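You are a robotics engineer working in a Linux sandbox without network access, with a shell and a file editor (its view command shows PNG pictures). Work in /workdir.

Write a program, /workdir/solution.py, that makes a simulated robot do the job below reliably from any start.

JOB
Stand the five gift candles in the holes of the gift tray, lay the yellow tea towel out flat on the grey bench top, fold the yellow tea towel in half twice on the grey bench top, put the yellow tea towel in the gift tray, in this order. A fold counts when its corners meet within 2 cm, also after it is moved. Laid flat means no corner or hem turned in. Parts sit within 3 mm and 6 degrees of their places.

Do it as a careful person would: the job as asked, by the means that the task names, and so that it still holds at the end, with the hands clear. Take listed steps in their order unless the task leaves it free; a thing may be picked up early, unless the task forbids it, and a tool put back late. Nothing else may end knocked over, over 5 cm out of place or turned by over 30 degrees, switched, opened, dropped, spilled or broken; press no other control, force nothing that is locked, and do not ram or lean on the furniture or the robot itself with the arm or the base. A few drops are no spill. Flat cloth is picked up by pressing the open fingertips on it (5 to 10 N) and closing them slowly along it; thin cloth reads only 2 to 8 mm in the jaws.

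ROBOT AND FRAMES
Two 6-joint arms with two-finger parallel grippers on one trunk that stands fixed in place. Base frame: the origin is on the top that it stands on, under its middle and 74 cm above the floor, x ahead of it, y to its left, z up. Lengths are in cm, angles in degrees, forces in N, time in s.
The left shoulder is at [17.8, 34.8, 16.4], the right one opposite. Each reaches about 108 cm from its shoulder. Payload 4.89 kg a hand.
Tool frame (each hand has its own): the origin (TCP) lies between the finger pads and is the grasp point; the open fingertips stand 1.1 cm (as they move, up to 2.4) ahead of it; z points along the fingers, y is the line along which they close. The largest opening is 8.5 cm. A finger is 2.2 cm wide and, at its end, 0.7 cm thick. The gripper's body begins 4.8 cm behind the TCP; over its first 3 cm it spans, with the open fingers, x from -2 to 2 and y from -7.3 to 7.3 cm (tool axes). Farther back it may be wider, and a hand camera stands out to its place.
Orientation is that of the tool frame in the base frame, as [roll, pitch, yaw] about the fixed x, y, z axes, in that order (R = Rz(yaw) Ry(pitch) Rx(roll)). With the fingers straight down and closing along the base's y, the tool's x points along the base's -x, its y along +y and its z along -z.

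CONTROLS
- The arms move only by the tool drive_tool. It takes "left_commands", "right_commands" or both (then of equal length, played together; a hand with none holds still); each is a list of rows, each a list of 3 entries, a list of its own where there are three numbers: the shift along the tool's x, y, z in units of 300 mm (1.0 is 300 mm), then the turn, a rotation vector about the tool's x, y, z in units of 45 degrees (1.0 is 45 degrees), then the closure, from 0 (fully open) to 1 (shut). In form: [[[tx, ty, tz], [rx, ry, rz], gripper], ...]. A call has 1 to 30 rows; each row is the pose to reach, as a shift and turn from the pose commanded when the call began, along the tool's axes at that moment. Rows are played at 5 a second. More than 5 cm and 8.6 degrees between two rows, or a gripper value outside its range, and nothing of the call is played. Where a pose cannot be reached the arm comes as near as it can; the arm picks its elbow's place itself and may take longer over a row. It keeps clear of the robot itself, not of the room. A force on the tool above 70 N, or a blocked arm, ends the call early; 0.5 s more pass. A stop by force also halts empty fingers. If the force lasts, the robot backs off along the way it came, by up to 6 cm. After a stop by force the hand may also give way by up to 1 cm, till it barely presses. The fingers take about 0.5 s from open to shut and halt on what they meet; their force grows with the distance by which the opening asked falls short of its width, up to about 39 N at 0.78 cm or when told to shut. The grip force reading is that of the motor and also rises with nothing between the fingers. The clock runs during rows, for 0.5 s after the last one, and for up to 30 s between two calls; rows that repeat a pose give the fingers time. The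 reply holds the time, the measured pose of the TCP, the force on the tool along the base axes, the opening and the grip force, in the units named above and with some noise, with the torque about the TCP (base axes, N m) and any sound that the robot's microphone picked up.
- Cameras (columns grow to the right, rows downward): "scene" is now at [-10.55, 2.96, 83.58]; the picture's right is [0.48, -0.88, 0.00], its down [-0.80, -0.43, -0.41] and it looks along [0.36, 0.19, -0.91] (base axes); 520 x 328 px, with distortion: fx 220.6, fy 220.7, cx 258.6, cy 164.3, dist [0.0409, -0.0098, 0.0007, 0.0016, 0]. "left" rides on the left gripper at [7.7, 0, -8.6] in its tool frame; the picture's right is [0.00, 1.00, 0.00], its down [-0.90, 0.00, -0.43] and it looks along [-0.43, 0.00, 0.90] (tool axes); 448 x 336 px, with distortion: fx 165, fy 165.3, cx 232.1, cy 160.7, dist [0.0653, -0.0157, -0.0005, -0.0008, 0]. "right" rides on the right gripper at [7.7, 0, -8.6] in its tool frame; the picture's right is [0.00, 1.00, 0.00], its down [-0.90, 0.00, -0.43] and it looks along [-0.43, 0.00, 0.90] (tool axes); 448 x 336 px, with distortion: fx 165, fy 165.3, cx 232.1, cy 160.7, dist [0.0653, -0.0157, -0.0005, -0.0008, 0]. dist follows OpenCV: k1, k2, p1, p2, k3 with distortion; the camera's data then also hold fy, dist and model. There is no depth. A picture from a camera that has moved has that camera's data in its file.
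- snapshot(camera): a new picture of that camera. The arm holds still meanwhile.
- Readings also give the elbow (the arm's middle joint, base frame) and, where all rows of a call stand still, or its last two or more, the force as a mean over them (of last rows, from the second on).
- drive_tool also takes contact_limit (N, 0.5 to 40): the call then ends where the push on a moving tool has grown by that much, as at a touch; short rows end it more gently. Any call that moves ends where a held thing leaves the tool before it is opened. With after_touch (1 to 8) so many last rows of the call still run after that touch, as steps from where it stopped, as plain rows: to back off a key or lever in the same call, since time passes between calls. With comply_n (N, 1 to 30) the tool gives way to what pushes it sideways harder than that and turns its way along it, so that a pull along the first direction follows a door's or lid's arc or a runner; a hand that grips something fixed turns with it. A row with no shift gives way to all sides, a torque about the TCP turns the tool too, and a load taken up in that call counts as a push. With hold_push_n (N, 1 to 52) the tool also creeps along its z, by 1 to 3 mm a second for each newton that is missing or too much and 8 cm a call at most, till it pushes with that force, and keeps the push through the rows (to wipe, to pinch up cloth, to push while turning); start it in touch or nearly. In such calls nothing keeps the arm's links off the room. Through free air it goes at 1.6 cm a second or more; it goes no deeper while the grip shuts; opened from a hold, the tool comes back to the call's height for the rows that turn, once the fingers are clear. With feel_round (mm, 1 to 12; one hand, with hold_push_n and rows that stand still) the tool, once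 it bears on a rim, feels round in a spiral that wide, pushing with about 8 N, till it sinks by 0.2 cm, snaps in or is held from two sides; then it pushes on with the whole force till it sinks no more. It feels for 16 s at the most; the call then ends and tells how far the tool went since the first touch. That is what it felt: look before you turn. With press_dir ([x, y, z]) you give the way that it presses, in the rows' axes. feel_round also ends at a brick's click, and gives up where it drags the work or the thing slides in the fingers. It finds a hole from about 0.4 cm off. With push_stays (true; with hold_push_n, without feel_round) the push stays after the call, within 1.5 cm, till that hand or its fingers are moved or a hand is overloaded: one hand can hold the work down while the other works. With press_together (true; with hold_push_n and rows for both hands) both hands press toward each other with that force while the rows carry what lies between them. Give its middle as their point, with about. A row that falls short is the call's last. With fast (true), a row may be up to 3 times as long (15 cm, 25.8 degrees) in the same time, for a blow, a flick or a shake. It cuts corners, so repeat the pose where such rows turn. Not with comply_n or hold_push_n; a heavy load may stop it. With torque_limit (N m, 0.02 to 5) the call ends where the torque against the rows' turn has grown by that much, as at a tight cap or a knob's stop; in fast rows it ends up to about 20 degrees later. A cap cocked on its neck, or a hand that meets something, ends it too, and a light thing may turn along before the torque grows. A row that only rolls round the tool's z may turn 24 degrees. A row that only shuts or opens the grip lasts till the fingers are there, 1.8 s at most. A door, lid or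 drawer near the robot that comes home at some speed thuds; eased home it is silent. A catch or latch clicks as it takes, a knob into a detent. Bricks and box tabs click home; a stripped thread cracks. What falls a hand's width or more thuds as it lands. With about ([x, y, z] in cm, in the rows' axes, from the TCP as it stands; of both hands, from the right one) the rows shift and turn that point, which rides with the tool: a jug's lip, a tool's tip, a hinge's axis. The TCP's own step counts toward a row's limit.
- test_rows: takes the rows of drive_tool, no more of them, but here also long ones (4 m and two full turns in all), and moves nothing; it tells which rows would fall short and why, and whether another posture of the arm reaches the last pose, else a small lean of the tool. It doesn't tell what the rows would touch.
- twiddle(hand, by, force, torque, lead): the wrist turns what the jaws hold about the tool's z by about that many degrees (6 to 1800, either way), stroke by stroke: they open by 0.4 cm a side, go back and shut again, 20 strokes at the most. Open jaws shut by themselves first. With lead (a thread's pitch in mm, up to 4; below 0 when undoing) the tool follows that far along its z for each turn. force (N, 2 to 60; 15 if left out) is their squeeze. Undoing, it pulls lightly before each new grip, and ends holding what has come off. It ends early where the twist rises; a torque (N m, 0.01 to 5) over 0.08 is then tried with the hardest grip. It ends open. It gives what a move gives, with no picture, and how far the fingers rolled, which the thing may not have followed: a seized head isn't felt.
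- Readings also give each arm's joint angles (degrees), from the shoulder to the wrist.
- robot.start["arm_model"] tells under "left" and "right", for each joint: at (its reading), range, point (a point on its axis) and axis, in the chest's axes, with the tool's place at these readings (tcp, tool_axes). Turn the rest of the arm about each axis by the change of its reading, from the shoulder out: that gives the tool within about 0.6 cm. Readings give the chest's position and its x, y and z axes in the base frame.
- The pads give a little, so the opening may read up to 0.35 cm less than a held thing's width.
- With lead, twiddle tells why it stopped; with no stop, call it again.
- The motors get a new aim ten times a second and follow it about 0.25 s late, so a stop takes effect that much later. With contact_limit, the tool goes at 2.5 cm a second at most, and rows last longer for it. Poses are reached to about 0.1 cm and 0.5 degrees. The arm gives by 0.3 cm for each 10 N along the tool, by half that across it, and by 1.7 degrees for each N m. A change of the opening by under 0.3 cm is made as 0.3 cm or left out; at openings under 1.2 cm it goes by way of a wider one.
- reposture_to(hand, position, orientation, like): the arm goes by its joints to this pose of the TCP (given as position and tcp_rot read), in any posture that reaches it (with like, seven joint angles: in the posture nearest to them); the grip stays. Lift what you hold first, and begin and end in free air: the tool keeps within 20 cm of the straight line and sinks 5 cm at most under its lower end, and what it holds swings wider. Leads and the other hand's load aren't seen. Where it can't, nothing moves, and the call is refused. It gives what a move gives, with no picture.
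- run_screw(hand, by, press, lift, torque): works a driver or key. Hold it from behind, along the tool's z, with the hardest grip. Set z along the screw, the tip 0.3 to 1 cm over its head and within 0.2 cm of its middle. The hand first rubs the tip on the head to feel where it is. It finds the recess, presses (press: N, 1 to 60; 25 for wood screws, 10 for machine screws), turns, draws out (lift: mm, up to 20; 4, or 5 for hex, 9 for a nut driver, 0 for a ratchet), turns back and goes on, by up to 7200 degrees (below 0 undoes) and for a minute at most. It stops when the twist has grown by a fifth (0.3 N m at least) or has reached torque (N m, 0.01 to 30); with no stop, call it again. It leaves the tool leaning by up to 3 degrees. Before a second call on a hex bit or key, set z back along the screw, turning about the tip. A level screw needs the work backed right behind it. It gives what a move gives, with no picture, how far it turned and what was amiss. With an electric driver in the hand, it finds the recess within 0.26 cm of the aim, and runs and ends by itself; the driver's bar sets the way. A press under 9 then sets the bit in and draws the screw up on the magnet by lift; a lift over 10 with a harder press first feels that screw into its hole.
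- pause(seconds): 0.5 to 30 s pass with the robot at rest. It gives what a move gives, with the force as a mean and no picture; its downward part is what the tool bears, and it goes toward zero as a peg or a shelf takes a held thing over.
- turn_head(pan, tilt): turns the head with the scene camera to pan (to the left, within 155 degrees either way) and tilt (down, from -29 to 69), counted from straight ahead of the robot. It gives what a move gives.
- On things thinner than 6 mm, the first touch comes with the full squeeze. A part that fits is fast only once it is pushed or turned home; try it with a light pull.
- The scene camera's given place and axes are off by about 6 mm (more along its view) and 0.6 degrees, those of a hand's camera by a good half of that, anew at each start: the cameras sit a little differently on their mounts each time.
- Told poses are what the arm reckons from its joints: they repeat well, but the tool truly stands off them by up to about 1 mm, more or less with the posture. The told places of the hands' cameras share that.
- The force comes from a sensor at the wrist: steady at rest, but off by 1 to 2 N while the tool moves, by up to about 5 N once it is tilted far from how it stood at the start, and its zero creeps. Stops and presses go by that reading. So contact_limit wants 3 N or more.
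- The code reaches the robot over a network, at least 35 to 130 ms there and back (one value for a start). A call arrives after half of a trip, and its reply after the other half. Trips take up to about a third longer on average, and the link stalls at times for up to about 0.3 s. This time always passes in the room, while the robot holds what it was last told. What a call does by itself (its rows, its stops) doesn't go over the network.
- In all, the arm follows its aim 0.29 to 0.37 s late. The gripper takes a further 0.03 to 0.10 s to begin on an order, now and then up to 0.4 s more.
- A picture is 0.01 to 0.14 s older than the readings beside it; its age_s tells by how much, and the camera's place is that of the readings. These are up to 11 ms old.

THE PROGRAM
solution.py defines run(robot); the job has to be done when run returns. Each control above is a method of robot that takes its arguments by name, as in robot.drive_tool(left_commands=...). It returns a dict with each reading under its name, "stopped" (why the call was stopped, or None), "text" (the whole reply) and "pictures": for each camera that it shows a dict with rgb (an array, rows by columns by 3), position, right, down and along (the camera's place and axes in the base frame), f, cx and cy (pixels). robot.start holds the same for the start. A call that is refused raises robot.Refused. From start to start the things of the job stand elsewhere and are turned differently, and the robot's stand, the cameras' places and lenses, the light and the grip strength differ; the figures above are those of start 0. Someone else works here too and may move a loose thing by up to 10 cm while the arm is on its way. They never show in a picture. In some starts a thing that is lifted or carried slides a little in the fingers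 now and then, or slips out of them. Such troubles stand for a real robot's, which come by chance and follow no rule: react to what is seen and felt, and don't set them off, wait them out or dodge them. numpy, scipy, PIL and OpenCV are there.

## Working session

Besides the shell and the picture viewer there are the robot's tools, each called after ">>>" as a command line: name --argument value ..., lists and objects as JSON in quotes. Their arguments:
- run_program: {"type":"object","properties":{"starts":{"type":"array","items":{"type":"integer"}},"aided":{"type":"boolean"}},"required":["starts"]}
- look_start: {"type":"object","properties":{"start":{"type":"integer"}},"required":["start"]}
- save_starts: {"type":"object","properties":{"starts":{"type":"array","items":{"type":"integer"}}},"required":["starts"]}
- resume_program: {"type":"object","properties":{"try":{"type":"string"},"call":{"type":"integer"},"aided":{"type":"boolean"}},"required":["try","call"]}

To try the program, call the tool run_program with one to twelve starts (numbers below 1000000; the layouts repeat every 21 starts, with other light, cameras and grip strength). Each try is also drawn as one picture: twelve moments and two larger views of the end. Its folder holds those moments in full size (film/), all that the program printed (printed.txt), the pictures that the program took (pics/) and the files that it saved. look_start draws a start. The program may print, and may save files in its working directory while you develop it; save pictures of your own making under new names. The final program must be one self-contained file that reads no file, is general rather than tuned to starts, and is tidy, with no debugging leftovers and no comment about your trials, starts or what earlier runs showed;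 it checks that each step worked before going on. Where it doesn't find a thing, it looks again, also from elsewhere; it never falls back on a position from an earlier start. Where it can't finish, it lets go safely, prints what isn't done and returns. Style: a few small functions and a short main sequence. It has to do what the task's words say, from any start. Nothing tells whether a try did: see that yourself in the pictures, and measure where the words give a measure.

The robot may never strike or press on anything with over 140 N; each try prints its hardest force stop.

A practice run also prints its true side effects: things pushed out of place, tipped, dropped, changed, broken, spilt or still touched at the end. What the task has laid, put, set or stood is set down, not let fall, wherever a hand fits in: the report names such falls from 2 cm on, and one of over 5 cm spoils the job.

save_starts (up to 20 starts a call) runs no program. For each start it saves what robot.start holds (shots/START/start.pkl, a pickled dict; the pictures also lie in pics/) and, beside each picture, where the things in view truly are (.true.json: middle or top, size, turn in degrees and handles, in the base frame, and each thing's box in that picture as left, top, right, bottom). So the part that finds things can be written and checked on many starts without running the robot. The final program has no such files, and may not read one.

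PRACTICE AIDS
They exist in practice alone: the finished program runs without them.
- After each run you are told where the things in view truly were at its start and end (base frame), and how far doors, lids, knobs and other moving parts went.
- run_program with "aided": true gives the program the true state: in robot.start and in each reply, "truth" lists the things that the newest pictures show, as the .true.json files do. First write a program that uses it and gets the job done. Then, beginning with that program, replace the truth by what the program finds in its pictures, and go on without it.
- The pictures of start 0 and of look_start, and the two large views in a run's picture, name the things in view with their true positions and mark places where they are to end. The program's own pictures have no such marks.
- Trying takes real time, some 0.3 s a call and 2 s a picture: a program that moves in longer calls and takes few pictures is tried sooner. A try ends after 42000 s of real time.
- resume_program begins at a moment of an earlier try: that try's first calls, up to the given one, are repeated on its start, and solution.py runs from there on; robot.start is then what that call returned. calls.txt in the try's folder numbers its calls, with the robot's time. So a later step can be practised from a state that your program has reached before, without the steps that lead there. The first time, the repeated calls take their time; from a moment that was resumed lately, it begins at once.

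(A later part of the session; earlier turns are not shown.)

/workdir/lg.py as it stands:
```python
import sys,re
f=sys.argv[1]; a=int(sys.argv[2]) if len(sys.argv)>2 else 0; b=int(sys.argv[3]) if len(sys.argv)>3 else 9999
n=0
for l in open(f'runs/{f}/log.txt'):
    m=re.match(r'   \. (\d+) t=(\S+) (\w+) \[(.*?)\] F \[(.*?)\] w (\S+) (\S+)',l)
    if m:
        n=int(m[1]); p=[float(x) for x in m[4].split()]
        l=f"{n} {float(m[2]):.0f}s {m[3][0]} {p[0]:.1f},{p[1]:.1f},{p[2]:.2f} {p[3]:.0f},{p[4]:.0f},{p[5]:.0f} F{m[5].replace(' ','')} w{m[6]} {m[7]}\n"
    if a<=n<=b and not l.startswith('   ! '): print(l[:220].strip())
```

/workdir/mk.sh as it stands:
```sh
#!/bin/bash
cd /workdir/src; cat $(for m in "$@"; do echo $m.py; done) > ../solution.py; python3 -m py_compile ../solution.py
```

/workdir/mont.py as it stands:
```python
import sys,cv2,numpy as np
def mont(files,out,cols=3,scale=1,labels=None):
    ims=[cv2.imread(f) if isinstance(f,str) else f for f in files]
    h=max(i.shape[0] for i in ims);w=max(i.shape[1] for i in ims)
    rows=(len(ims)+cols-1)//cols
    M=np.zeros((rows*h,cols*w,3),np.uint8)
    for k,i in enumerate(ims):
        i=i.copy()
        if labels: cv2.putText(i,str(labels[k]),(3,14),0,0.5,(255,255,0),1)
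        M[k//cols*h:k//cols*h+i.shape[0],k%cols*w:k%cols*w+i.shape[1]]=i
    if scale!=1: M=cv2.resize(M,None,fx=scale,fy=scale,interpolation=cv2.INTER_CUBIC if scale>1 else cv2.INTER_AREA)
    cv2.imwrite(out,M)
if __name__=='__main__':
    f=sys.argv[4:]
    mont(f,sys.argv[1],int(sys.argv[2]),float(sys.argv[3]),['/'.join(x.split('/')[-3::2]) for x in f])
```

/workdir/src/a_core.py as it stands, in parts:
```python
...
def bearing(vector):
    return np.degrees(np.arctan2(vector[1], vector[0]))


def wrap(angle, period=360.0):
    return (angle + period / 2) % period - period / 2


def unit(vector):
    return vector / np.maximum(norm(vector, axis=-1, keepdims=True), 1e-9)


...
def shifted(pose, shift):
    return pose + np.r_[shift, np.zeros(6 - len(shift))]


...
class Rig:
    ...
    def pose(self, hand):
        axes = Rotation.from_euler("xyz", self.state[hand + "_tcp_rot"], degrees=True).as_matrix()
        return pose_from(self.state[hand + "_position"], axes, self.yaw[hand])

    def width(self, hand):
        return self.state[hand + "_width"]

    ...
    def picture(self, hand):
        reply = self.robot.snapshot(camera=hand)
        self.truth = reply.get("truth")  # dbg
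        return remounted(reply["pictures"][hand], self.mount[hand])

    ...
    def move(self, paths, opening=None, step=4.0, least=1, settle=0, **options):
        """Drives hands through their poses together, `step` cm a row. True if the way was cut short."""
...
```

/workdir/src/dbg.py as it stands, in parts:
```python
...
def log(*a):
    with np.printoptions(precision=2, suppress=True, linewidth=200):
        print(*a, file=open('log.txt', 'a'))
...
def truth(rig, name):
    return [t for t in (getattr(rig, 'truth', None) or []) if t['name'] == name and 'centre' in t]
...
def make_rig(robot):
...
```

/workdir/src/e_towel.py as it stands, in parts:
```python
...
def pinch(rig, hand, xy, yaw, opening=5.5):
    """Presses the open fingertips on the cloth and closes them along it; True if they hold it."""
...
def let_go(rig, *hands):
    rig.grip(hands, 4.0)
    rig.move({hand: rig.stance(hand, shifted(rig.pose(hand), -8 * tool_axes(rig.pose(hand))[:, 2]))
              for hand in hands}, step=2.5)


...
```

>>> run_program --starts '[0,4,11,20]' --aided true

```text
start 0: the program ran to its end; ended at 224 s after 99 calls; force stops 0; side effects: none; picture: runs/010_start0/film.png
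truly, at the start (base frame, cm): gift tray middle [33.3, 18.9, 1.5], turned 99.0 degrees; gift candle middle [47.7, 43.4, 3.5], turned -168.0 degrees; gift candle middle [39.5, 46.7, 3.5], turned 89.0 degrees; gift candle middle [18.2, 48.7, 3.5], turned 90.0 degrees; gift candle middle [29.9, 45.8, 3.5], turned -149.0 degrees; gift candle middle [20.6, 40.1, 2.6], turned 84.0 degrees; yellow tea towel middle [34.6, -14.5, 1.9], its own corners [[24.3, -20.6, 0.1], [30.4, -13.4, 0.1], [32.1, -1.0, 4.6], [46.0, -18.6, 0.1]], 22% lying open; grey bench top top [15.7, -10.4, 0.0], turned -90.0 degrees; gift tray top [33.8, 16.0, 0.5], turned 99.0 degrees; green t-shirt middle [15.7, 69.3, 3.6], its own corners (two of the hem, then the upper outer ends) [[23.6, 69.0, 0.3], [16.1, 67.1, 0.2], [13.8, 79.3, 0.1], [21.6, 62.2, 0.3]], the middle of its top edge [6.3, 74.6, 0.2], 18% lying open; candle board middle [32.7, 46.9, 0.5], turned 89.0 degrees; tealight pack middle [49.2, -46.8, 1.0], turned 93.0 degrees; birthday candle pack middle [41.4, -46.8, 0.9], turned 93.0 degrees; matchbox middle [33.8, -46.8, 0.8], turned 93.0 degrees
truly, at the end (base frame, cm): gift tray middle [33.4, 19.6, 1.5], turned 91.0 degrees; gift candle middle [47.7, 43.4, 3.5], turned -168.0 degrees; gift candle middle [39.5, 46.7, 3.5], turned 89.0 degrees; gift candle middle [18.2, 48.7, 3.5], turned 90.0 degrees; gift candle middle [29.9, 45.8, 3.5], turned -149.0 degrees; gift candle middle [20.6, 40.1, 2.6], turned 84.0 degrees; yellow tea towel middle [33.8, -17.1, 0.2], its own corners [[56.7, -29.0, 0.5], [57.9, -1.5, -0.9], [21.4, -1.0, 1.1], [17.0, -31.6, 0.6]], 77% lying open; grey bench top top [15.7, -10.4, 0.0], turned -90.0 degrees; gift tray top [33.4, 16.7, 0.5], turned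 91.0 degrees; candle board middle [32.7, 46.9, 0.5], turned 89.0 degrees
truly, parts that move: green mailer right inner wall turns from 90 (shut) to 0 (open) degrees: 0 at the start, 0 to 0 on the way, 0 at the end; green mailer right wall top turns from 90 (shut) to 0 (open) degrees: 0 at the start, 0 to 0 on the way, 0 at the end; green mailer right front ear turns from 90 (shut) to 0 (open) degrees: -0 at the start, -0 to -0 on the way, -0 at the end; green mailer right outer wall turns from 90 (shut) to 0 (open) degrees: -0 at the start, -0 to -0 on the way, -0 at the end; green mailer right lid wing turns from 90 (shut) to 0 (open) degrees: 0 at the start, 0 to 0 on the way, 0 at the end; green mailer right back ear turns from 90 (shut) to 0 (open) degrees: 0 at the start, 0 to 0 on the way, 0 at the end

start 4: the program ran to its end; ended at 239 s after 107 calls; force stops 0; side effects: none; picture: runs/010_start4/film.png
truly, at the start (base frame, cm): gift tray middle [29.8, 16.3, 1.5], turned 108.0 degrees; gift candle middle [51.3, 45.2, 3.5], turned 55.0 degrees; gift candle middle [42.9, 42.2, 3.5], turned -175.0 degrees; gift candle middle [36.4, 41.1, 3.5], turned -144.0 degrees; gift candle middle [29.9, 46.4, 3.5], turned 134.0 degrees; gift candle middle [22.0, 44.2, 3.5], turned 89.0 degrees; yellow tea towel middle [30.9, -11.1, 2.0], its own corners [[19.2, -15.7, 0.1], [25.7, -9.3, 0.1], [27.1, -4.6, 0.1], [49.3, -16.7, 0.1]], 25% lying open; grey bench top top [15.7, -10.4, 0.0], turned -90.0 degrees; gift tray top [30.7, 13.6, 0.5], turned 108.0 degrees; tealight pack middle [49.2, -46.8, 1.0], turned 93.0 degrees; birthday candle pack middle [41.4, -46.8, 0.9], turned 93.0 degrees; matchbox middle [33.8, -46.8, 0.8], turned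 93.0 degrees; candle board middle [35.6, 43.9, 0.5], turned 89.0 degrees
truly, at the end (base frame, cm): gift tray middle [29.8, 19.5, 1.5], turned 91.0 degrees; gift candle middle [51.3, 45.2, 3.5], turned 55.0 degrees; gift candle middle [42.9, 42.2, 3.5], turned -175.0 degrees; gift candle middle [36.4, 41.1, 3.5], turned -144.0 degrees; gift candle middle [29.9, 46.4, 3.5], turned 134.0 degrees; gift candle middle [22.0, 44.2, 3.5], turned 89.0 degrees; yellow tea towel middle [33.4, -15.2, 0.4], its own corners [[57.1, -29.3, 0.3], [57.2, -14.9, 0.3], [17.1, -2.8, 0.1], [16.4, -24.6, 5.2]], 61% lying open; grey bench top top [15.7, -10.4, 0.0], turned -90.0 degrees; gift tray top [29.8, 16.6, 0.5], turned 91.0 degrees; candle board middle [35.6, 43.9, 0.5], turned 89.0 degrees
truly, parts that move: green mailer right inner wall turns from 90 (shut) to 0 (open) degrees: 0 at the start, 0 to 0 on the way, 0 at the end; green mailer right wall top turns from 90 (shut) to 0 (open) degrees: 0 at the start, 0 to 0 on the way, 0 at the end; green mailer right front ear turns from 90 (shut) to 0 (open) degrees: -0 at the start, -0 to -0 on the way, -0 at the end; green mailer right outer wall turns from 90 (shut) to 0 (open) degrees: -0 at the start, -0 to -0 on the way, -0 at the end; green mailer right lid wing turns from 90 (shut) to 0 (open) degrees: 0 at the start, 0 to 0 on the way, 0 at the end; green mailer right back ear turns from 90 (shut) to 0 (open) degrees: 0 at the start, 0 to 0 on the way, 0 at the end

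start 11: the program ran to its end; ended at 122 s after 52 calls; force stops 0; side effects: gs towel is still touched; picture: runs/010_start11/film.png
truly, at the start (base frame, cm): gift tray middle [35.2, 17.5, 1.5], turned 10.0 degrees; gift candle middle [48.9, 43.3, 3.5], turned 82.0 degrees; gift candle middle [42.2, 44.2, 3.5], turned 82.0 degrees; gift candle middle [35.4, 45.2, 3.5], turned 82.0 degrees; gift candle middle [28.7, 46.2, 3.5], turned 82.0 degrees; gift candle middle [20.3, 48.5, 3.5], turned -130.0 degrees; yellow tea towel middle [39.7, -8.3, 2.2], its own corners [[28.4, -13.7, 0.1], [34.9, -6.3, 0.1], [38.4, -4.2, 3.4], [53.6, -9.2, 0.1]], 20% lying open; grey bench top top [15.7, -10.4, 0.0], turned -90.0 degrees; gift tray top [32.3, 17.0, 0.5], turned 10.0 degrees; green t-shirt middle [15.7, 69.3, 3.6], its own corners (two of the hem, then the upper outer ends) [[23.6, 69.0, 0.3], [16.1, 67.1, 0.2], [13.8, 79.3, 0.1], [21.6, 62.2, 0.3]], the middle of its top edge [6.3, 74.6, 0.2], 18% lying open; candle board middle [35.4, 45.2, 0.5], turned 82.0 degrees; tealight pack middle [49.2, -46.8, 1.0], turned 93.0 degrees; birthday candle pack middle [41.4, -46.8, 0.9], turned 93.0 degrees
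truly, at the end (base frame, cm): gift tray middle [35.0, 21.0, 1.5], turned 0.0 degrees; gift candle middle [48.9, 43.3, 3.5], turned 82.0 degrees; gift candle middle [42.2, 44.2, 3.5], turned 82.0 degrees; gift candle middle [35.4, 45.2, 3.5], turned 82.0 degrees; gift candle middle [28.7, 46.2, 3.5], turned 82.0 degrees; gift candle middle [20.3, 48.5, 3.5], turned -130.0 degrees; yellow tea towel middle [38.8, 13.0, 23.1], its own corners [[31.7, 21.6, 9.4], [45.2, 2.5, 1.4], [40.0, 29.6, 25.7], [42.8, 14.4, 49.4]], 13% lying open; grey bench top top [15.7, -10.4, 0.0], turned -90.0 degrees; gift tray top [32.1, 21.0, 0.5], turned 0.0 degrees
truly, parts that move: green mailer right inner wall turns from 90 (shut) to 0 (open) degrees: 0 at the start, 0 to 0 on the way, 0 at the end; green mailer right wall top turns from 90 (shut) to 0 (open) degrees: 0 at the start, 0 to 0 on the way, 0 at the end; green mailer right outer wall turns from 90 (shut) to 0 (open) degrees: -0 at the start, -0 to -0 on the way, -0 at the end; green mailer right front ear turns from 90 (shut) to 0 (open) degrees: -0 at the start, -0 to -0 on the way, -0 at the end; green mailer right lid wing turns from 90 (shut) to 0 (open) degrees: 0 at the start, 0 to 0 on the way, 0 at the end; green mailer right back ear turns from 90 (shut) to 0 (open) degrees: 0 at the start, 0 to 0 on the way, 0 at the end

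start 20: the program ran to its end; ended at 237 s after 107 calls; force stops 0; side effects: none; picture: runs/010_start20/film.png
truly, at the start (base frame, cm): gift tray middle [33.9, 19.5, 1.5], turned 89.0 degrees; gift candle middle [49.5, 41.2, 3.5], turned -18.0 degrees; gift candle middle [43.3, 43.6, 3.5], turned 87.0 degrees; gift candle middle [35.3, 42.5, 3.5], turned 65.0 degrees; gift candle middle [29.7, 44.3, 3.5], turned 87.0 degrees; gift candle middle [22.4, 47.4, 3.5], turned 67.0 degrees; yellow tea towel middle [36.1, -8.5, 2.0], its own corners [[25.9, -15.3, 0.1], [31.3, -8.0, 0.1], [31.0, -2.6, 0.1], [52.8, -13.3, 0.1]], 24% lying open; grey bench top top [15.7, -10.4, 0.0], turned -90.0 degrees; gift tray top [33.8, 16.6, 0.5], turned 89.0 degrees; green t-shirt middle [15.7, 69.3, 3.6], its own corners (two of the hem, then the upper outer ends) [[23.6, 69.0, 0.3], [16.1, 67.1, 0.2], [13.8, 79.3, 0.1], [21.6, 62.2, 0.3]], the middle of its top edge [6.3, 74.6, 0.2], 18% lying open; candle board middle [36.5, 44.0, 0.5], turned 87.0 degrees
truly, at the end (base frame, cm): gift tray middle [33.9, 20.0, 1.5], turned 90.0 degrees; gift candle middle [49.5, 41.2, 3.5], turned -18.0 degrees; gift candle middle [43.3, 43.6, 3.5], turned 87.0 degrees; gift candle middle [35.3, 42.5, 3.5], turned 65.0 degrees; gift candle middle [29.7, 44.3, 3.5], turned 87.0 degrees; gift candle middle [22.4, 47.4, 3.5], turned 67.0 degrees; yellow tea towel middle [33.0, -17.6, 0.5], its own corners [[56.1, -18.5, 0.1], [56.0, -2.1, 0.2], [20.3, -3.6, 0.5], [16.5, -24.6, 2.1]], 63% lying open; grey bench top top [15.7, -10.4, 0.0], turned -90.0 degrees; gift tray top [33.9, 17.1, 0.5], turned 90.0 degrees; candle board middle [36.5, 44.0, 0.5], turned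 87.0 degrees
truly, parts that move: green mailer right back ear turns from 90 (shut) to 0 (open) degrees: 0 at the start, 0 to 0 on the way, 0 at the end; green mailer right lid wing turns from 90 (shut) to 0 (open) degrees: 0 at the start, 0 to 0 on the way, 0 at the end; green mailer right inner wall turns from 90 (shut) to 0 (open) degrees: 0 at the start, 0 to 0 on the way, 0 at the end; green mailer right wall top turns from 90 (shut) to 0 (open) degrees: 0 at the start, 0 to 0 on the way, 0 at the end; green mailer right outer wall turns from 90 (shut) to 0 (open) degrees: -0 at the start, -0 to -0 on the way, -0 at the end; green mailer right front ear turns from 90 (shut) to 0 (open) degrees: -0 at the start, -0 to -0 on the way, -0 at the end
```

```bash
cd /workdir; for s in 0 4 11 20; do echo == $s; grep -v "^   \. \|^   ! \|^tray\|^goal\|^torque\|^# tips\|^# survey\|area" runs/010_start$s/log.txt | cut -c1-170; done; python3 mont.py v/a.png 6 0.9 $(ls runs/010_start{0,4,11,20}/d0*.png | grep -v "d000")
```

```text
== 0
pinch right [ 41.94 -16.68] -25 5.5 -> 0.64
pinch left [35.26 -3.14] -79 5.5 -> 0.32
span 16.640777880764524
# stretched call 27 t 63.9 real 246 [[40.2, -26.0, 9.5], [43.2, -9.4, 10.5], [40.3, -7.4, 49.3], [43.4, -24.9, 50.9]] 0.09 50.9
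# laid call 30 t 74.2 real 304 [[50.3, -30.5, 0.2], [52.4, -8.7, 0.1], [17.1, -8.2, 2.4], [20.9, -24.8, 3.8]] 0.49 4.0
pinch right [ 46.62 -27.51] -40 5.5 -> 0.24
pinch left [ 48.66 -11.07] 35 5.5 -> 0.2
span 23.90034748801645
# stretched call 53 t 125.7 real 618 [[42.0, -32.1, 49.4], [42.2, -1.1, 43.7], [40.7, 1.6, 6.0], [37.9, -30.1, 4.7]] 0.12 49.8
# laid call 56 t 135.9 real 683 [[18.9, -31.1, 2.5], [21.0, -2.7, 2.0], [56.7, 2.5, 0.1], [56.0, -31.8, 0.1]] 0.81 3.0
pinch right [ 47.09 -27.63] -41 5.5 -> 0.2
pinch left [46.76  0.15] 43 5.5 -> 0.2
span 25.580531176900852
# stretched call 87 t 198.4 real 878 [[43.2, -32.3, 5.3], [39.8, -0.4, 5.0], [43.2, 0.3, 47.6], [42.6, -32.3, 45.7]] 0.12 48.8
# laid call 90 t 208.6 real 935 [[56.8, -29.0, 0.5], [57.9, -1.5, -0.9], [20.3, -0.6, 0.8], [17.3, -32.4, 0.1]] 0.78 2.2
== 4
pinch right [ 45.85 -15.05] -29 5.5 -> 0.24
pinch left [30.28 -3.17] -69 5.5 -> 0.53
span 23.000135999630082
# stretched call 27 t 59.2 real 200 [[39.5, -20.3, 2.0], [43.1, -8.1, 8.8], [39.4, -3.5, 46.3], [42.6, -29.5, 49.6]] 0.11 49.6
# laid call 30 t 69.5 real 238 [[58.3, -24.3, -4.5], [55.0, -2.5, 1.7], [16.7, -4.9, 0.1], [19.5, -28.2, 2.1]] 0.62 3.5
pinch right [ 48.71 -24.45] -37 5.5 -> 0.24
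pinch left [45.78 -5.24] 52 5.5 -> 0.29
span 18.420335452680494
# stretched call 61 t 137.9 real 560 [[43.3, -26.9, 49.5], [41.0, -4.0, 47.9], [32.8, -2.3, 5.1], [35.5, -27.3, 3.7]] 0.09 49.7
# laid call 64 t 148.1 real 646 [[20.0, -26.4, 2.3], [17.9, -4.9, 1.4], [57.0, -4.7, -1.4], [57.3, -29.1, -0.4]] 0.59 3.1
   !! margin right -1.0 [ 11.01 -18.76   1.35   9.6   -0.15  -0.31]
   !! right hand out of reach, approached as far as the arm can: row 9 (row 9: the arm would meet the robot's body; short by 0.4 cm and 0.0 degrees)
   !! margin right -0.1 [ 11.73 -18.8    3.42  14.81   4.33  -0.29]
pinch right [ 50.78 -28.14] -48 5.5 -> 0.24
pinch left [52.9  -8.99] 42 5.5 -> 0.6
span 17.02099103622101
# stretched call 95 t 214.4 real 897 [[40.0, -27.5, 4.5], [38.5, -7.9, 4.3], [42.1, -3.9, 47.4], [41.5, -27.3, 49.8]] 0.09 49.8
# laid call 98 t 224.7 real 959 [[57.1, -29.3, 0.3], [57.2, -14.9, 0.3], [19.3, -4.7, 0.6], [18.7, -26.0, 3.2]] 0.6 3.2
== 11
pinch right [ 32.02 -15.22] 56 5.5 -> 0.48
pinch left [42.52 -0.37] 82 5.5 -> 0.33
span 38.36000991080156
# stretched call 27 t 60.1 real 242 [[37.2, -37.0, 45.1], [40.8, -29.8, 32.7], [35.6, 3.8, 48.3], [43.2, -5.4, 28.2]] 0.14 51.8
# laid call 30 t 70.1 real 300 [[16.2, -36.7, 6.1], [31.1, -32.7, 0.3], [16.3, 2.5, 7.4], [38.5, -1.7, 0.1]] 0.33 10.6
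   !! right hand out of reach, approached as far as the arm can: row 7 (row 7: the arm would meet the robot's body; short by 0.5 cm and 0.0 degrees)
   !! right hand out of reach, approached as far as the arm can: row 1 (row 1: the arm would meet the robot's body; short by 0.0 cm and 0.0 degrees)
   !! right hand out of reach, approached as far as the arm can: row 1 (row 1: the arm would meet the robot's body; short by 0.0 cm and 0.0 degrees)
pinch right [ 28.08 -30.45] -41 5.5 -> 0.11
pinch left [34.28 -3.79] 30 5.5 -> 0.24
FAILED the towel slipped out
== 20
   !! margin left -0.7 [29.1  75.84 25.51  1.16 -6.57  0.  ]
pinch right [ 49.33 -10.62] -37 5.5 -> 0.29
pinch left [34.49 -0.43] -72 5.5 -> 1.15
span 21.210398531692643
# stretched call 27 t 60.2 real 190 [[40.0, -31.3, 3.9], [40.7, -1.5, 1.9], [39.7, -4.2, 45.7], [42.9, -28.9, 49.8]] 0.09 50.0
# laid call 30 t 70.4 real 225 [[57.0, -37.2, 0.0], [57.2, -3.5, -5.4], [17.4, -6.2, 0.1], [19.9, -27.8, 1.8]] 0.78 3.5
pinch right [ 44.44 -33.92] -53 5.5 -> 0.24
pinch left [50.   -7.19] 34 5.5 -> 0.19
span 25.360369149556444
# stretched call 61 t 136.1 real 476 [[42.8, -33.4, 49.1], [43.5, -0.4, 47.7], [39.4, -4.7, 3.7], [41.1, -32.1, 5.7]] 0.13 49.7
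# laid call 64 t 146.2 real 549 [[19.1, -32.5, 2.1], [20.1, -0.6, 1.4], [59.6, -7.3, -2.6], [55.5, -30.0, 0.7]] 0.73 3.1
pinch right [ 47.   -29.52] -48 5.5 -> 0.36
pinch left [50.22 -7.42] 34 5.5 -> 0.24
span 20.30004484300424
# stretched call 95 t 212.9 real 818 [[34.1, -17.0, 5.9], [32.8, -1.2, 6.6], [43.0, -2.7, 46.6], [40.9, -27.4, 47.3]] 0.11 49.5
# laid call 98 t 223.0 real 874 [[56.1, -18.5, 0.1], [55.9, -2.1, 0.2], [19.8, -3.1, 0.1], [16.9, -27.0, 0.6]] 0.62 2.7
```

View /workdir/v/a.png

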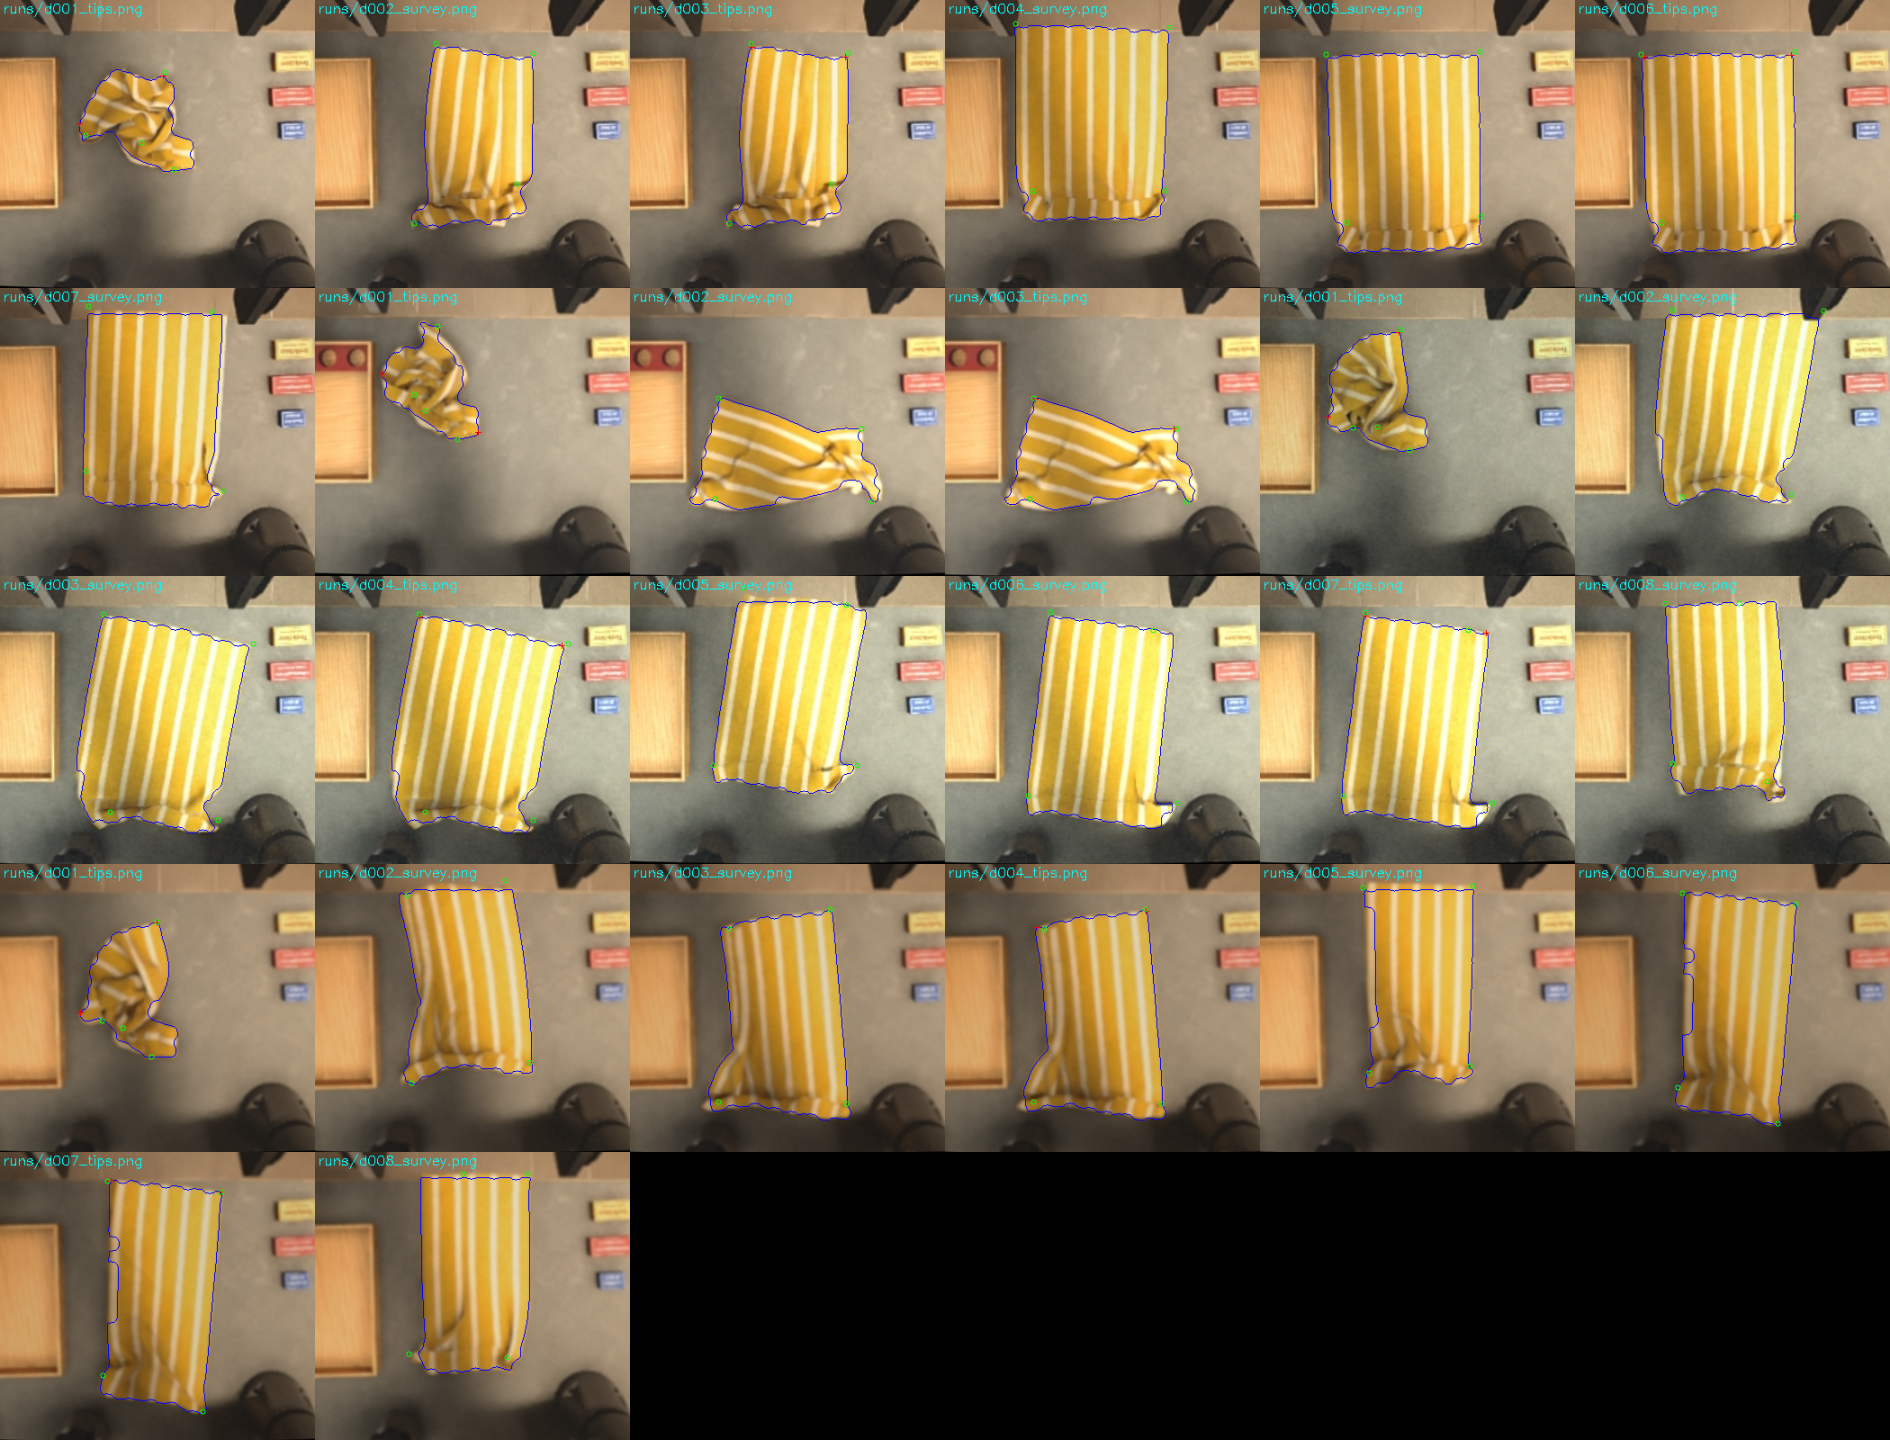

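```bash
cd /workdir; grep "^# survey" runs/010_start0/log.txt | cut -c1-200; sed -n '60,72p' runs/010_start0/calls.txt | paste - - - -
cat > src/x1.py <<'E'
def corners_now(rig, hand):
    rig.picture(hand); return np.array(truth(rig, 'yellow tea towel')[0]['own_corners'])
def run(robot):
    rig = make_rig(robot)
    C = corners_now(rig, 'right'); log(C)
    far = np.argsort(-C[:, 0])[:2]; far = far[np.argsort(C[far, 1])]
    trials = [(0, 2.0, 3.0), (0, 3.0, 4.0), (0, 1.2, 2.2), (0, 4.0, 5.0), (45, 3.5, 4.5), (45, 2.5, 3.5), (0, 2.5, 5.0), (45, 5, 6), (0, 5.0, 4.3), (90, 3, 4)]
    for k, (ang, d, o) in enumerate(trials):
        i, j = far[k % 2], far[1 - k % 2]; hand = 'right'
        side = unit((C[j] - C[i])[:2]); back = np.array([side[1], -side[0]]); back *= -np.sign(back[0])
        u = back * np.cos(np.radians(ang)) + side * np.sin(np.radians(ang))
        xy = C[i, :2] + u * (d - o / 2) + {0: 1.3 * side, 45: 0, 90: 1.3 * back}[ang]
        ok = pinch(rig, hand, xy, wrap(bearing(u) + 90, 180), o)
        p = rig.pose(hand); w = rig.width(hand)
        rig.move({hand: shifted(p, (*(1.5 * (back + side)), 6))}, step=1.5)
        C = corners_now(rig, hand); r = C[i] - rig.pose(hand)[:3]
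        log('TRIAL', ang, d, o, 'w', w, rig.width(hand), 'corner along closing, across, up', np.array([r[:2] @ u, r[:2] @ [u[1], -u[0]], r[2]]))
        rig.move({hand: p}, step=1.5); let_go(rig, hand)
        C = corners_now(rig, hand); log('  after', C[far].ravel())
E
./mk.sh a_core dbg b_vision tray_stub e_towel x1
```

```text
# survey call 13 t 25.0 real 23 [[24.3, -20.6, 0.1], [30.4, -13.4, 0.1], [32.1, -1.0, 4.6], [46.0, -18.6, 0.1]] 0.22 6.2
# survey call 39 t 89.5 real 388 [[50.2, -30.5, 0.2], [52.3, -8.7, 0.1], [12.4, -3.9, 1.7], [21.3, -26.7, 3.2]] 0.52 4.6
# survey call 65 t 150.3 real 725 [[19.8, -30.7, 2.9], [19.7, -1.4, 0.4], [56.7, 2.5, 0.1], [56.0, -31.8, 0.1]] 0.83 2.9
# survey call 73 t 166.3 real 750 [[13.9, -31.0, 1.6], [12.6, -1.3, 0.3], [49.9, 3.4, 0.1], [50.6, -30.7, 0.1]] 0.86 2.4
# survey call 99 t 223.5 real 980 [[56.7, -29.0, 0.5], [57.9, -1.5, -0.9], [21.4, -1.0, 1.1], [17.0, -31.6, 0.6]] 0.77 2.1
60 141.3 s drive_tool	61 142.4 s drive_tool	62 144.0 s drive_tool	63 147.2 s drive_tool
64 150.3 s drive_tool	65 150.5 s snapshot	66 154.1 s drive_tool	67 156.7 s drive_tool
68 158.1 s drive_tool	69 160.4 s drive_tool	70 161.6 s drive_tool	71 162.7 s drive_tool
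72 166.3 s drive_tool			
```

>>> resume_program --try "010_start0" --call 72 --aided true

```text
start 0: the program ran to its end; ended at 388 s after 111 calls; force stops 0; side effects: none; picture: runs/011_start0/film.png
truly, at the start (base frame, cm): gift tray middle [33.3, 18.9, 1.5], turned 99.0 degrees; gift candle middle [47.7, 43.4, 3.5], turned -168.0 degrees; gift candle middle [39.5, 46.7, 3.5], turned 89.0 degrees; gift candle middle [18.2, 48.7, 3.5], turned 90.0 degrees; gift candle middle [29.9, 45.8, 3.5], turned -149.0 degrees; gift candle middle [20.6, 40.1, 2.6], turned 84.0 degrees; yellow tea towel middle [34.6, -14.5, 1.9], its own corners [[24.3, -20.6, 0.1], [30.4, -13.4, 0.1], [32.1, -1.0, 4.6], [46.0, -18.6, 0.1]], 22% lying open; grey bench top top [15.7, -10.4, 0.0], turned -90.0 degrees; gift tray top [33.8, 16.0, 0.5], turned 99.0 degrees; green t-shirt middle [15.7, 69.3, 3.6], its own corners (two of the hem, then the upper outer ends) [[23.6, 69.0, 0.3], [16.1, 67.1, 0.2], [13.8, 79.3, 0.1], [21.6, 62.2, 0.3]], the middle of its top edge [6.3, 74.6, 0.2], 18% lying open; candle board middle [32.7, 46.9, 0.5], turned 89.0 degrees; tealight pack middle [49.2, -46.8, 1.0], turned 93.0 degrees; birthday candle pack middle [41.4, -46.8, 0.9], turned 93.0 degrees; matchbox middle [33.8, -46.8, 0.8], turned 93.0 degrees
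truly, at the end (base frame, cm): gift tray middle [33.4, 19.6, 1.5], turned 91.0 degrees; gift candle middle [47.7, 43.4, 3.5], turned -168.0 degrees; gift candle middle [39.5, 46.7, 3.5], turned 89.0 degrees; gift candle middle [18.2, 48.7, 3.5], turned 90.0 degrees; gift candle middle [29.9, 45.8, 3.5], turned -149.0 degrees; gift candle middle [20.6, 40.1, 2.6], turned 84.0 degrees; yellow tea towel middle [38.1, -12.8, -0.2], its own corners [[25.8, -31.2, 0.6], [23.4, -0.1, 0.5], [56.1, 6.4, -3.0], [55.7, -25.8, -6.5]], 76% lying open; grey bench top top [15.7, -10.4, 0.0], turned -90.0 degrees; gift tray top [33.4, 16.7, 0.5], turned 91.0 degrees; candle board middle [32.7, 46.9, 0.5], turned 89.0 degrees
truly, parts that move: green mailer right inner wall turns from 90 (shut) to 0 (open) degrees: 0 at the start, 0 to 0 on the way, 0 at the end; green mailer right wall top turns from 90 (shut) to 0 (open) degrees: 0 at the start, 0 to 0 on the way, 0 at the end; green mailer right front ear turns from 90 (shut) to 0 (open) degrees: -0 at the start, -0 to -0 on the way, -0 at the end; green mailer right outer wall turns from 90 (shut) to 0 (open) degrees: -0 at the start, -0 to -0 on the way, -0 at the end; green mailer right back ear turns from 90 (shut) to 0 (open) degrees: 0 at the start, 0 to 0 on the way, 0 at the end
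```

```bash
cd /workdir; grep "TRIAL\|after\|^\[\[\|^ \[" runs/011_start0/log.txt | cut -c1-200; python3 lg.py 011_start0 1 23 | grep -v "^\[\|TRIAL\|after"; python3 - <<'E'
import cv2,glob
from mont import mont
f=sorted(glob.glob('runs/011_start0/pics/*_right.png')); print(len(f))
f=f[-20::2]
mont([cv2.imread(x)[110:270,140:320] for x in f],'v/a.png',5,2,[x[-13:-10] for x in f])
E
```

```text
[[ 13.9 -31.    1.6]
 [ 12.6  -1.3   0.3]
 [ 49.9   3.4   0.1]
 [ 50.6 -30.7   0.1]]
TRIAL 0 2.0 3.0 w 0.0 0.0 corner along closing, across, up [-2.55 -2.65 -8.78]
  after [ 51.  -30.5   0.1  49.9   3.6   0.1]
TRIAL 0 3.0 4.0 w 0.16 0.16 corner along closing, across, up [-0.99  0.57 -3.57]
  after [ 51.6 -30.    0.1  51.1   3.4   0.1]
TRIAL 0 1.2 2.2 w 0.0 0.0 corner along closing, across, up [-2.46 -2.72 -8.7 ]
  after [ 52.5 -29.9   0.1  51.3   3.8   0.1]
TRIAL 0 4.0 5.0 w 0.24 0.24 corner along closing, across, up [-0.02  0.89 -2.33]
  after [ 53.4 -29.2   0.1  53.1   3.3   0.1]
TRIAL 45 3.5 4.5 w 0.2 0.2 corner along closing, across, up [ 0.02 -0.42 -2.42]
  after [ 53.6 -29.6   0.1  53.4   3.7   0.1]
TRIAL 45 2.5 3.5 w 0.2 0.2 corner along closing, across, up [-0.04 -0.51 -2.53]
  after [ 55.  -28.3   0.1  55.    4.4   0.1]
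TRIAL 0 2.5 5.0 w 0.2 0.2 corner along closing, across, up [ 0.02 -0.74 -2.17]
  after [ 57.  -28.9  -1.6  56.8   3.7   0. ]
TRIAL 45 5 6 w 0.16 0.16 corner along closing, across, up [-2.02  1.44 -2.83]
  after [ 56.3 -26.7  -4.4  56.8   5.2  -2.1]
TRIAL 0 5.0 4.3 w 0.24 0.24 corner along closing, across, up [-0.41 -0.49 -7.11]
  after [ 57.2 -25.   -0.1  56.8   4.6  -3.6]
TRIAL 90 3 4 w 0.28 0.28 corner along closing, across, up [-1.61 -1.09 -4.67]
  after [ 55.7 -25.8  -6.5  56.1   6.4  -3. ]
2 170s r 50.0,-29.4,4.97 0,0,-89 F0.2,0.3,0.2 w3.0 0.0
3 173s r 50.0,-29.4,2.53 0,0,-89 F-1.0,0.2,1.8 w3.0 0.1
4 174s r 50.1,-29.4,2.49 0,0,-89 F-1.6,0.1,7.8 w3.04 1.6
5 187s r 50.1,-29.4,2.57 -0,-0,-89 F-2.0,0.0,7.8 w0.16 0.1
6 188s r 50.0,-29.4,2.87 0,0,-89 F-0.9,0.6,-0.8 w0.0 31.8
!! stopped in row 1 (right hand): the held thing left the tool; the commanded pose is now the measured one
pinch right [ 50.07 -29.41] -89 3.0 -> 0.0
7 190s r 48.4,-27.9,8.88 -0,0,-89 F-0.4,0.4,-0.6 w0.0 31.3
9 192s r 50.1,-29.3,2.79 0,0,-89 F-0.9,0.2,-0.1 w0.0 31.6
10 193s r 50.1,-29.4,2.79 0,0,-89 F-0.9,0.1,-0.1 w4.0 0.1
11 194s r 50.0,-29.3,10.82 -0,-0,-89 F-0.4,0.4,-1.4 w4.0 0.3
13 197s r 48.9,2.2,5.07 0,-0,-88 F-0.7,0.2,-0.5 w4.0 0.1
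14 200s r 49.0,2.2,2.43 -0,-0,-88 F-0.3,0.3,1.2 w4.0 0.3
15 201s r 49.0,2.2,2.40 0,-0,-88 F-0.9,-0.7,7.3 w4.04 1.3
16 206s r 49.1,2.3,2.59 -0,0,-88 F-1.5,0.4,7.2 w0.16 39.0
17 207s r 48.9,2.3,2.86 0,0,-88 F-0.4,0.5,-0.7 w0.16 39.1
pinch right [48.94  2.27] -88 4.0 -> 0.16
18 209s r 47.5,0.7,8.87 -0,0,-88 F-0.8,0.0,-0.6 w0.16 38.7
20 211s r 49.0,2.3,2.91 0,0,-88 F-0.7,-0.5,0.5 w0.16 39.0
21 212s r 49.0,2.3,2.79 0,0,-88 F-0.8,-0.2,-0.6 w4.04 0.1
22 213s r 49.0,2.3,10.84 0,0,-88 F-1.0,0.0,-0.9 w4.04 0.1
21
```

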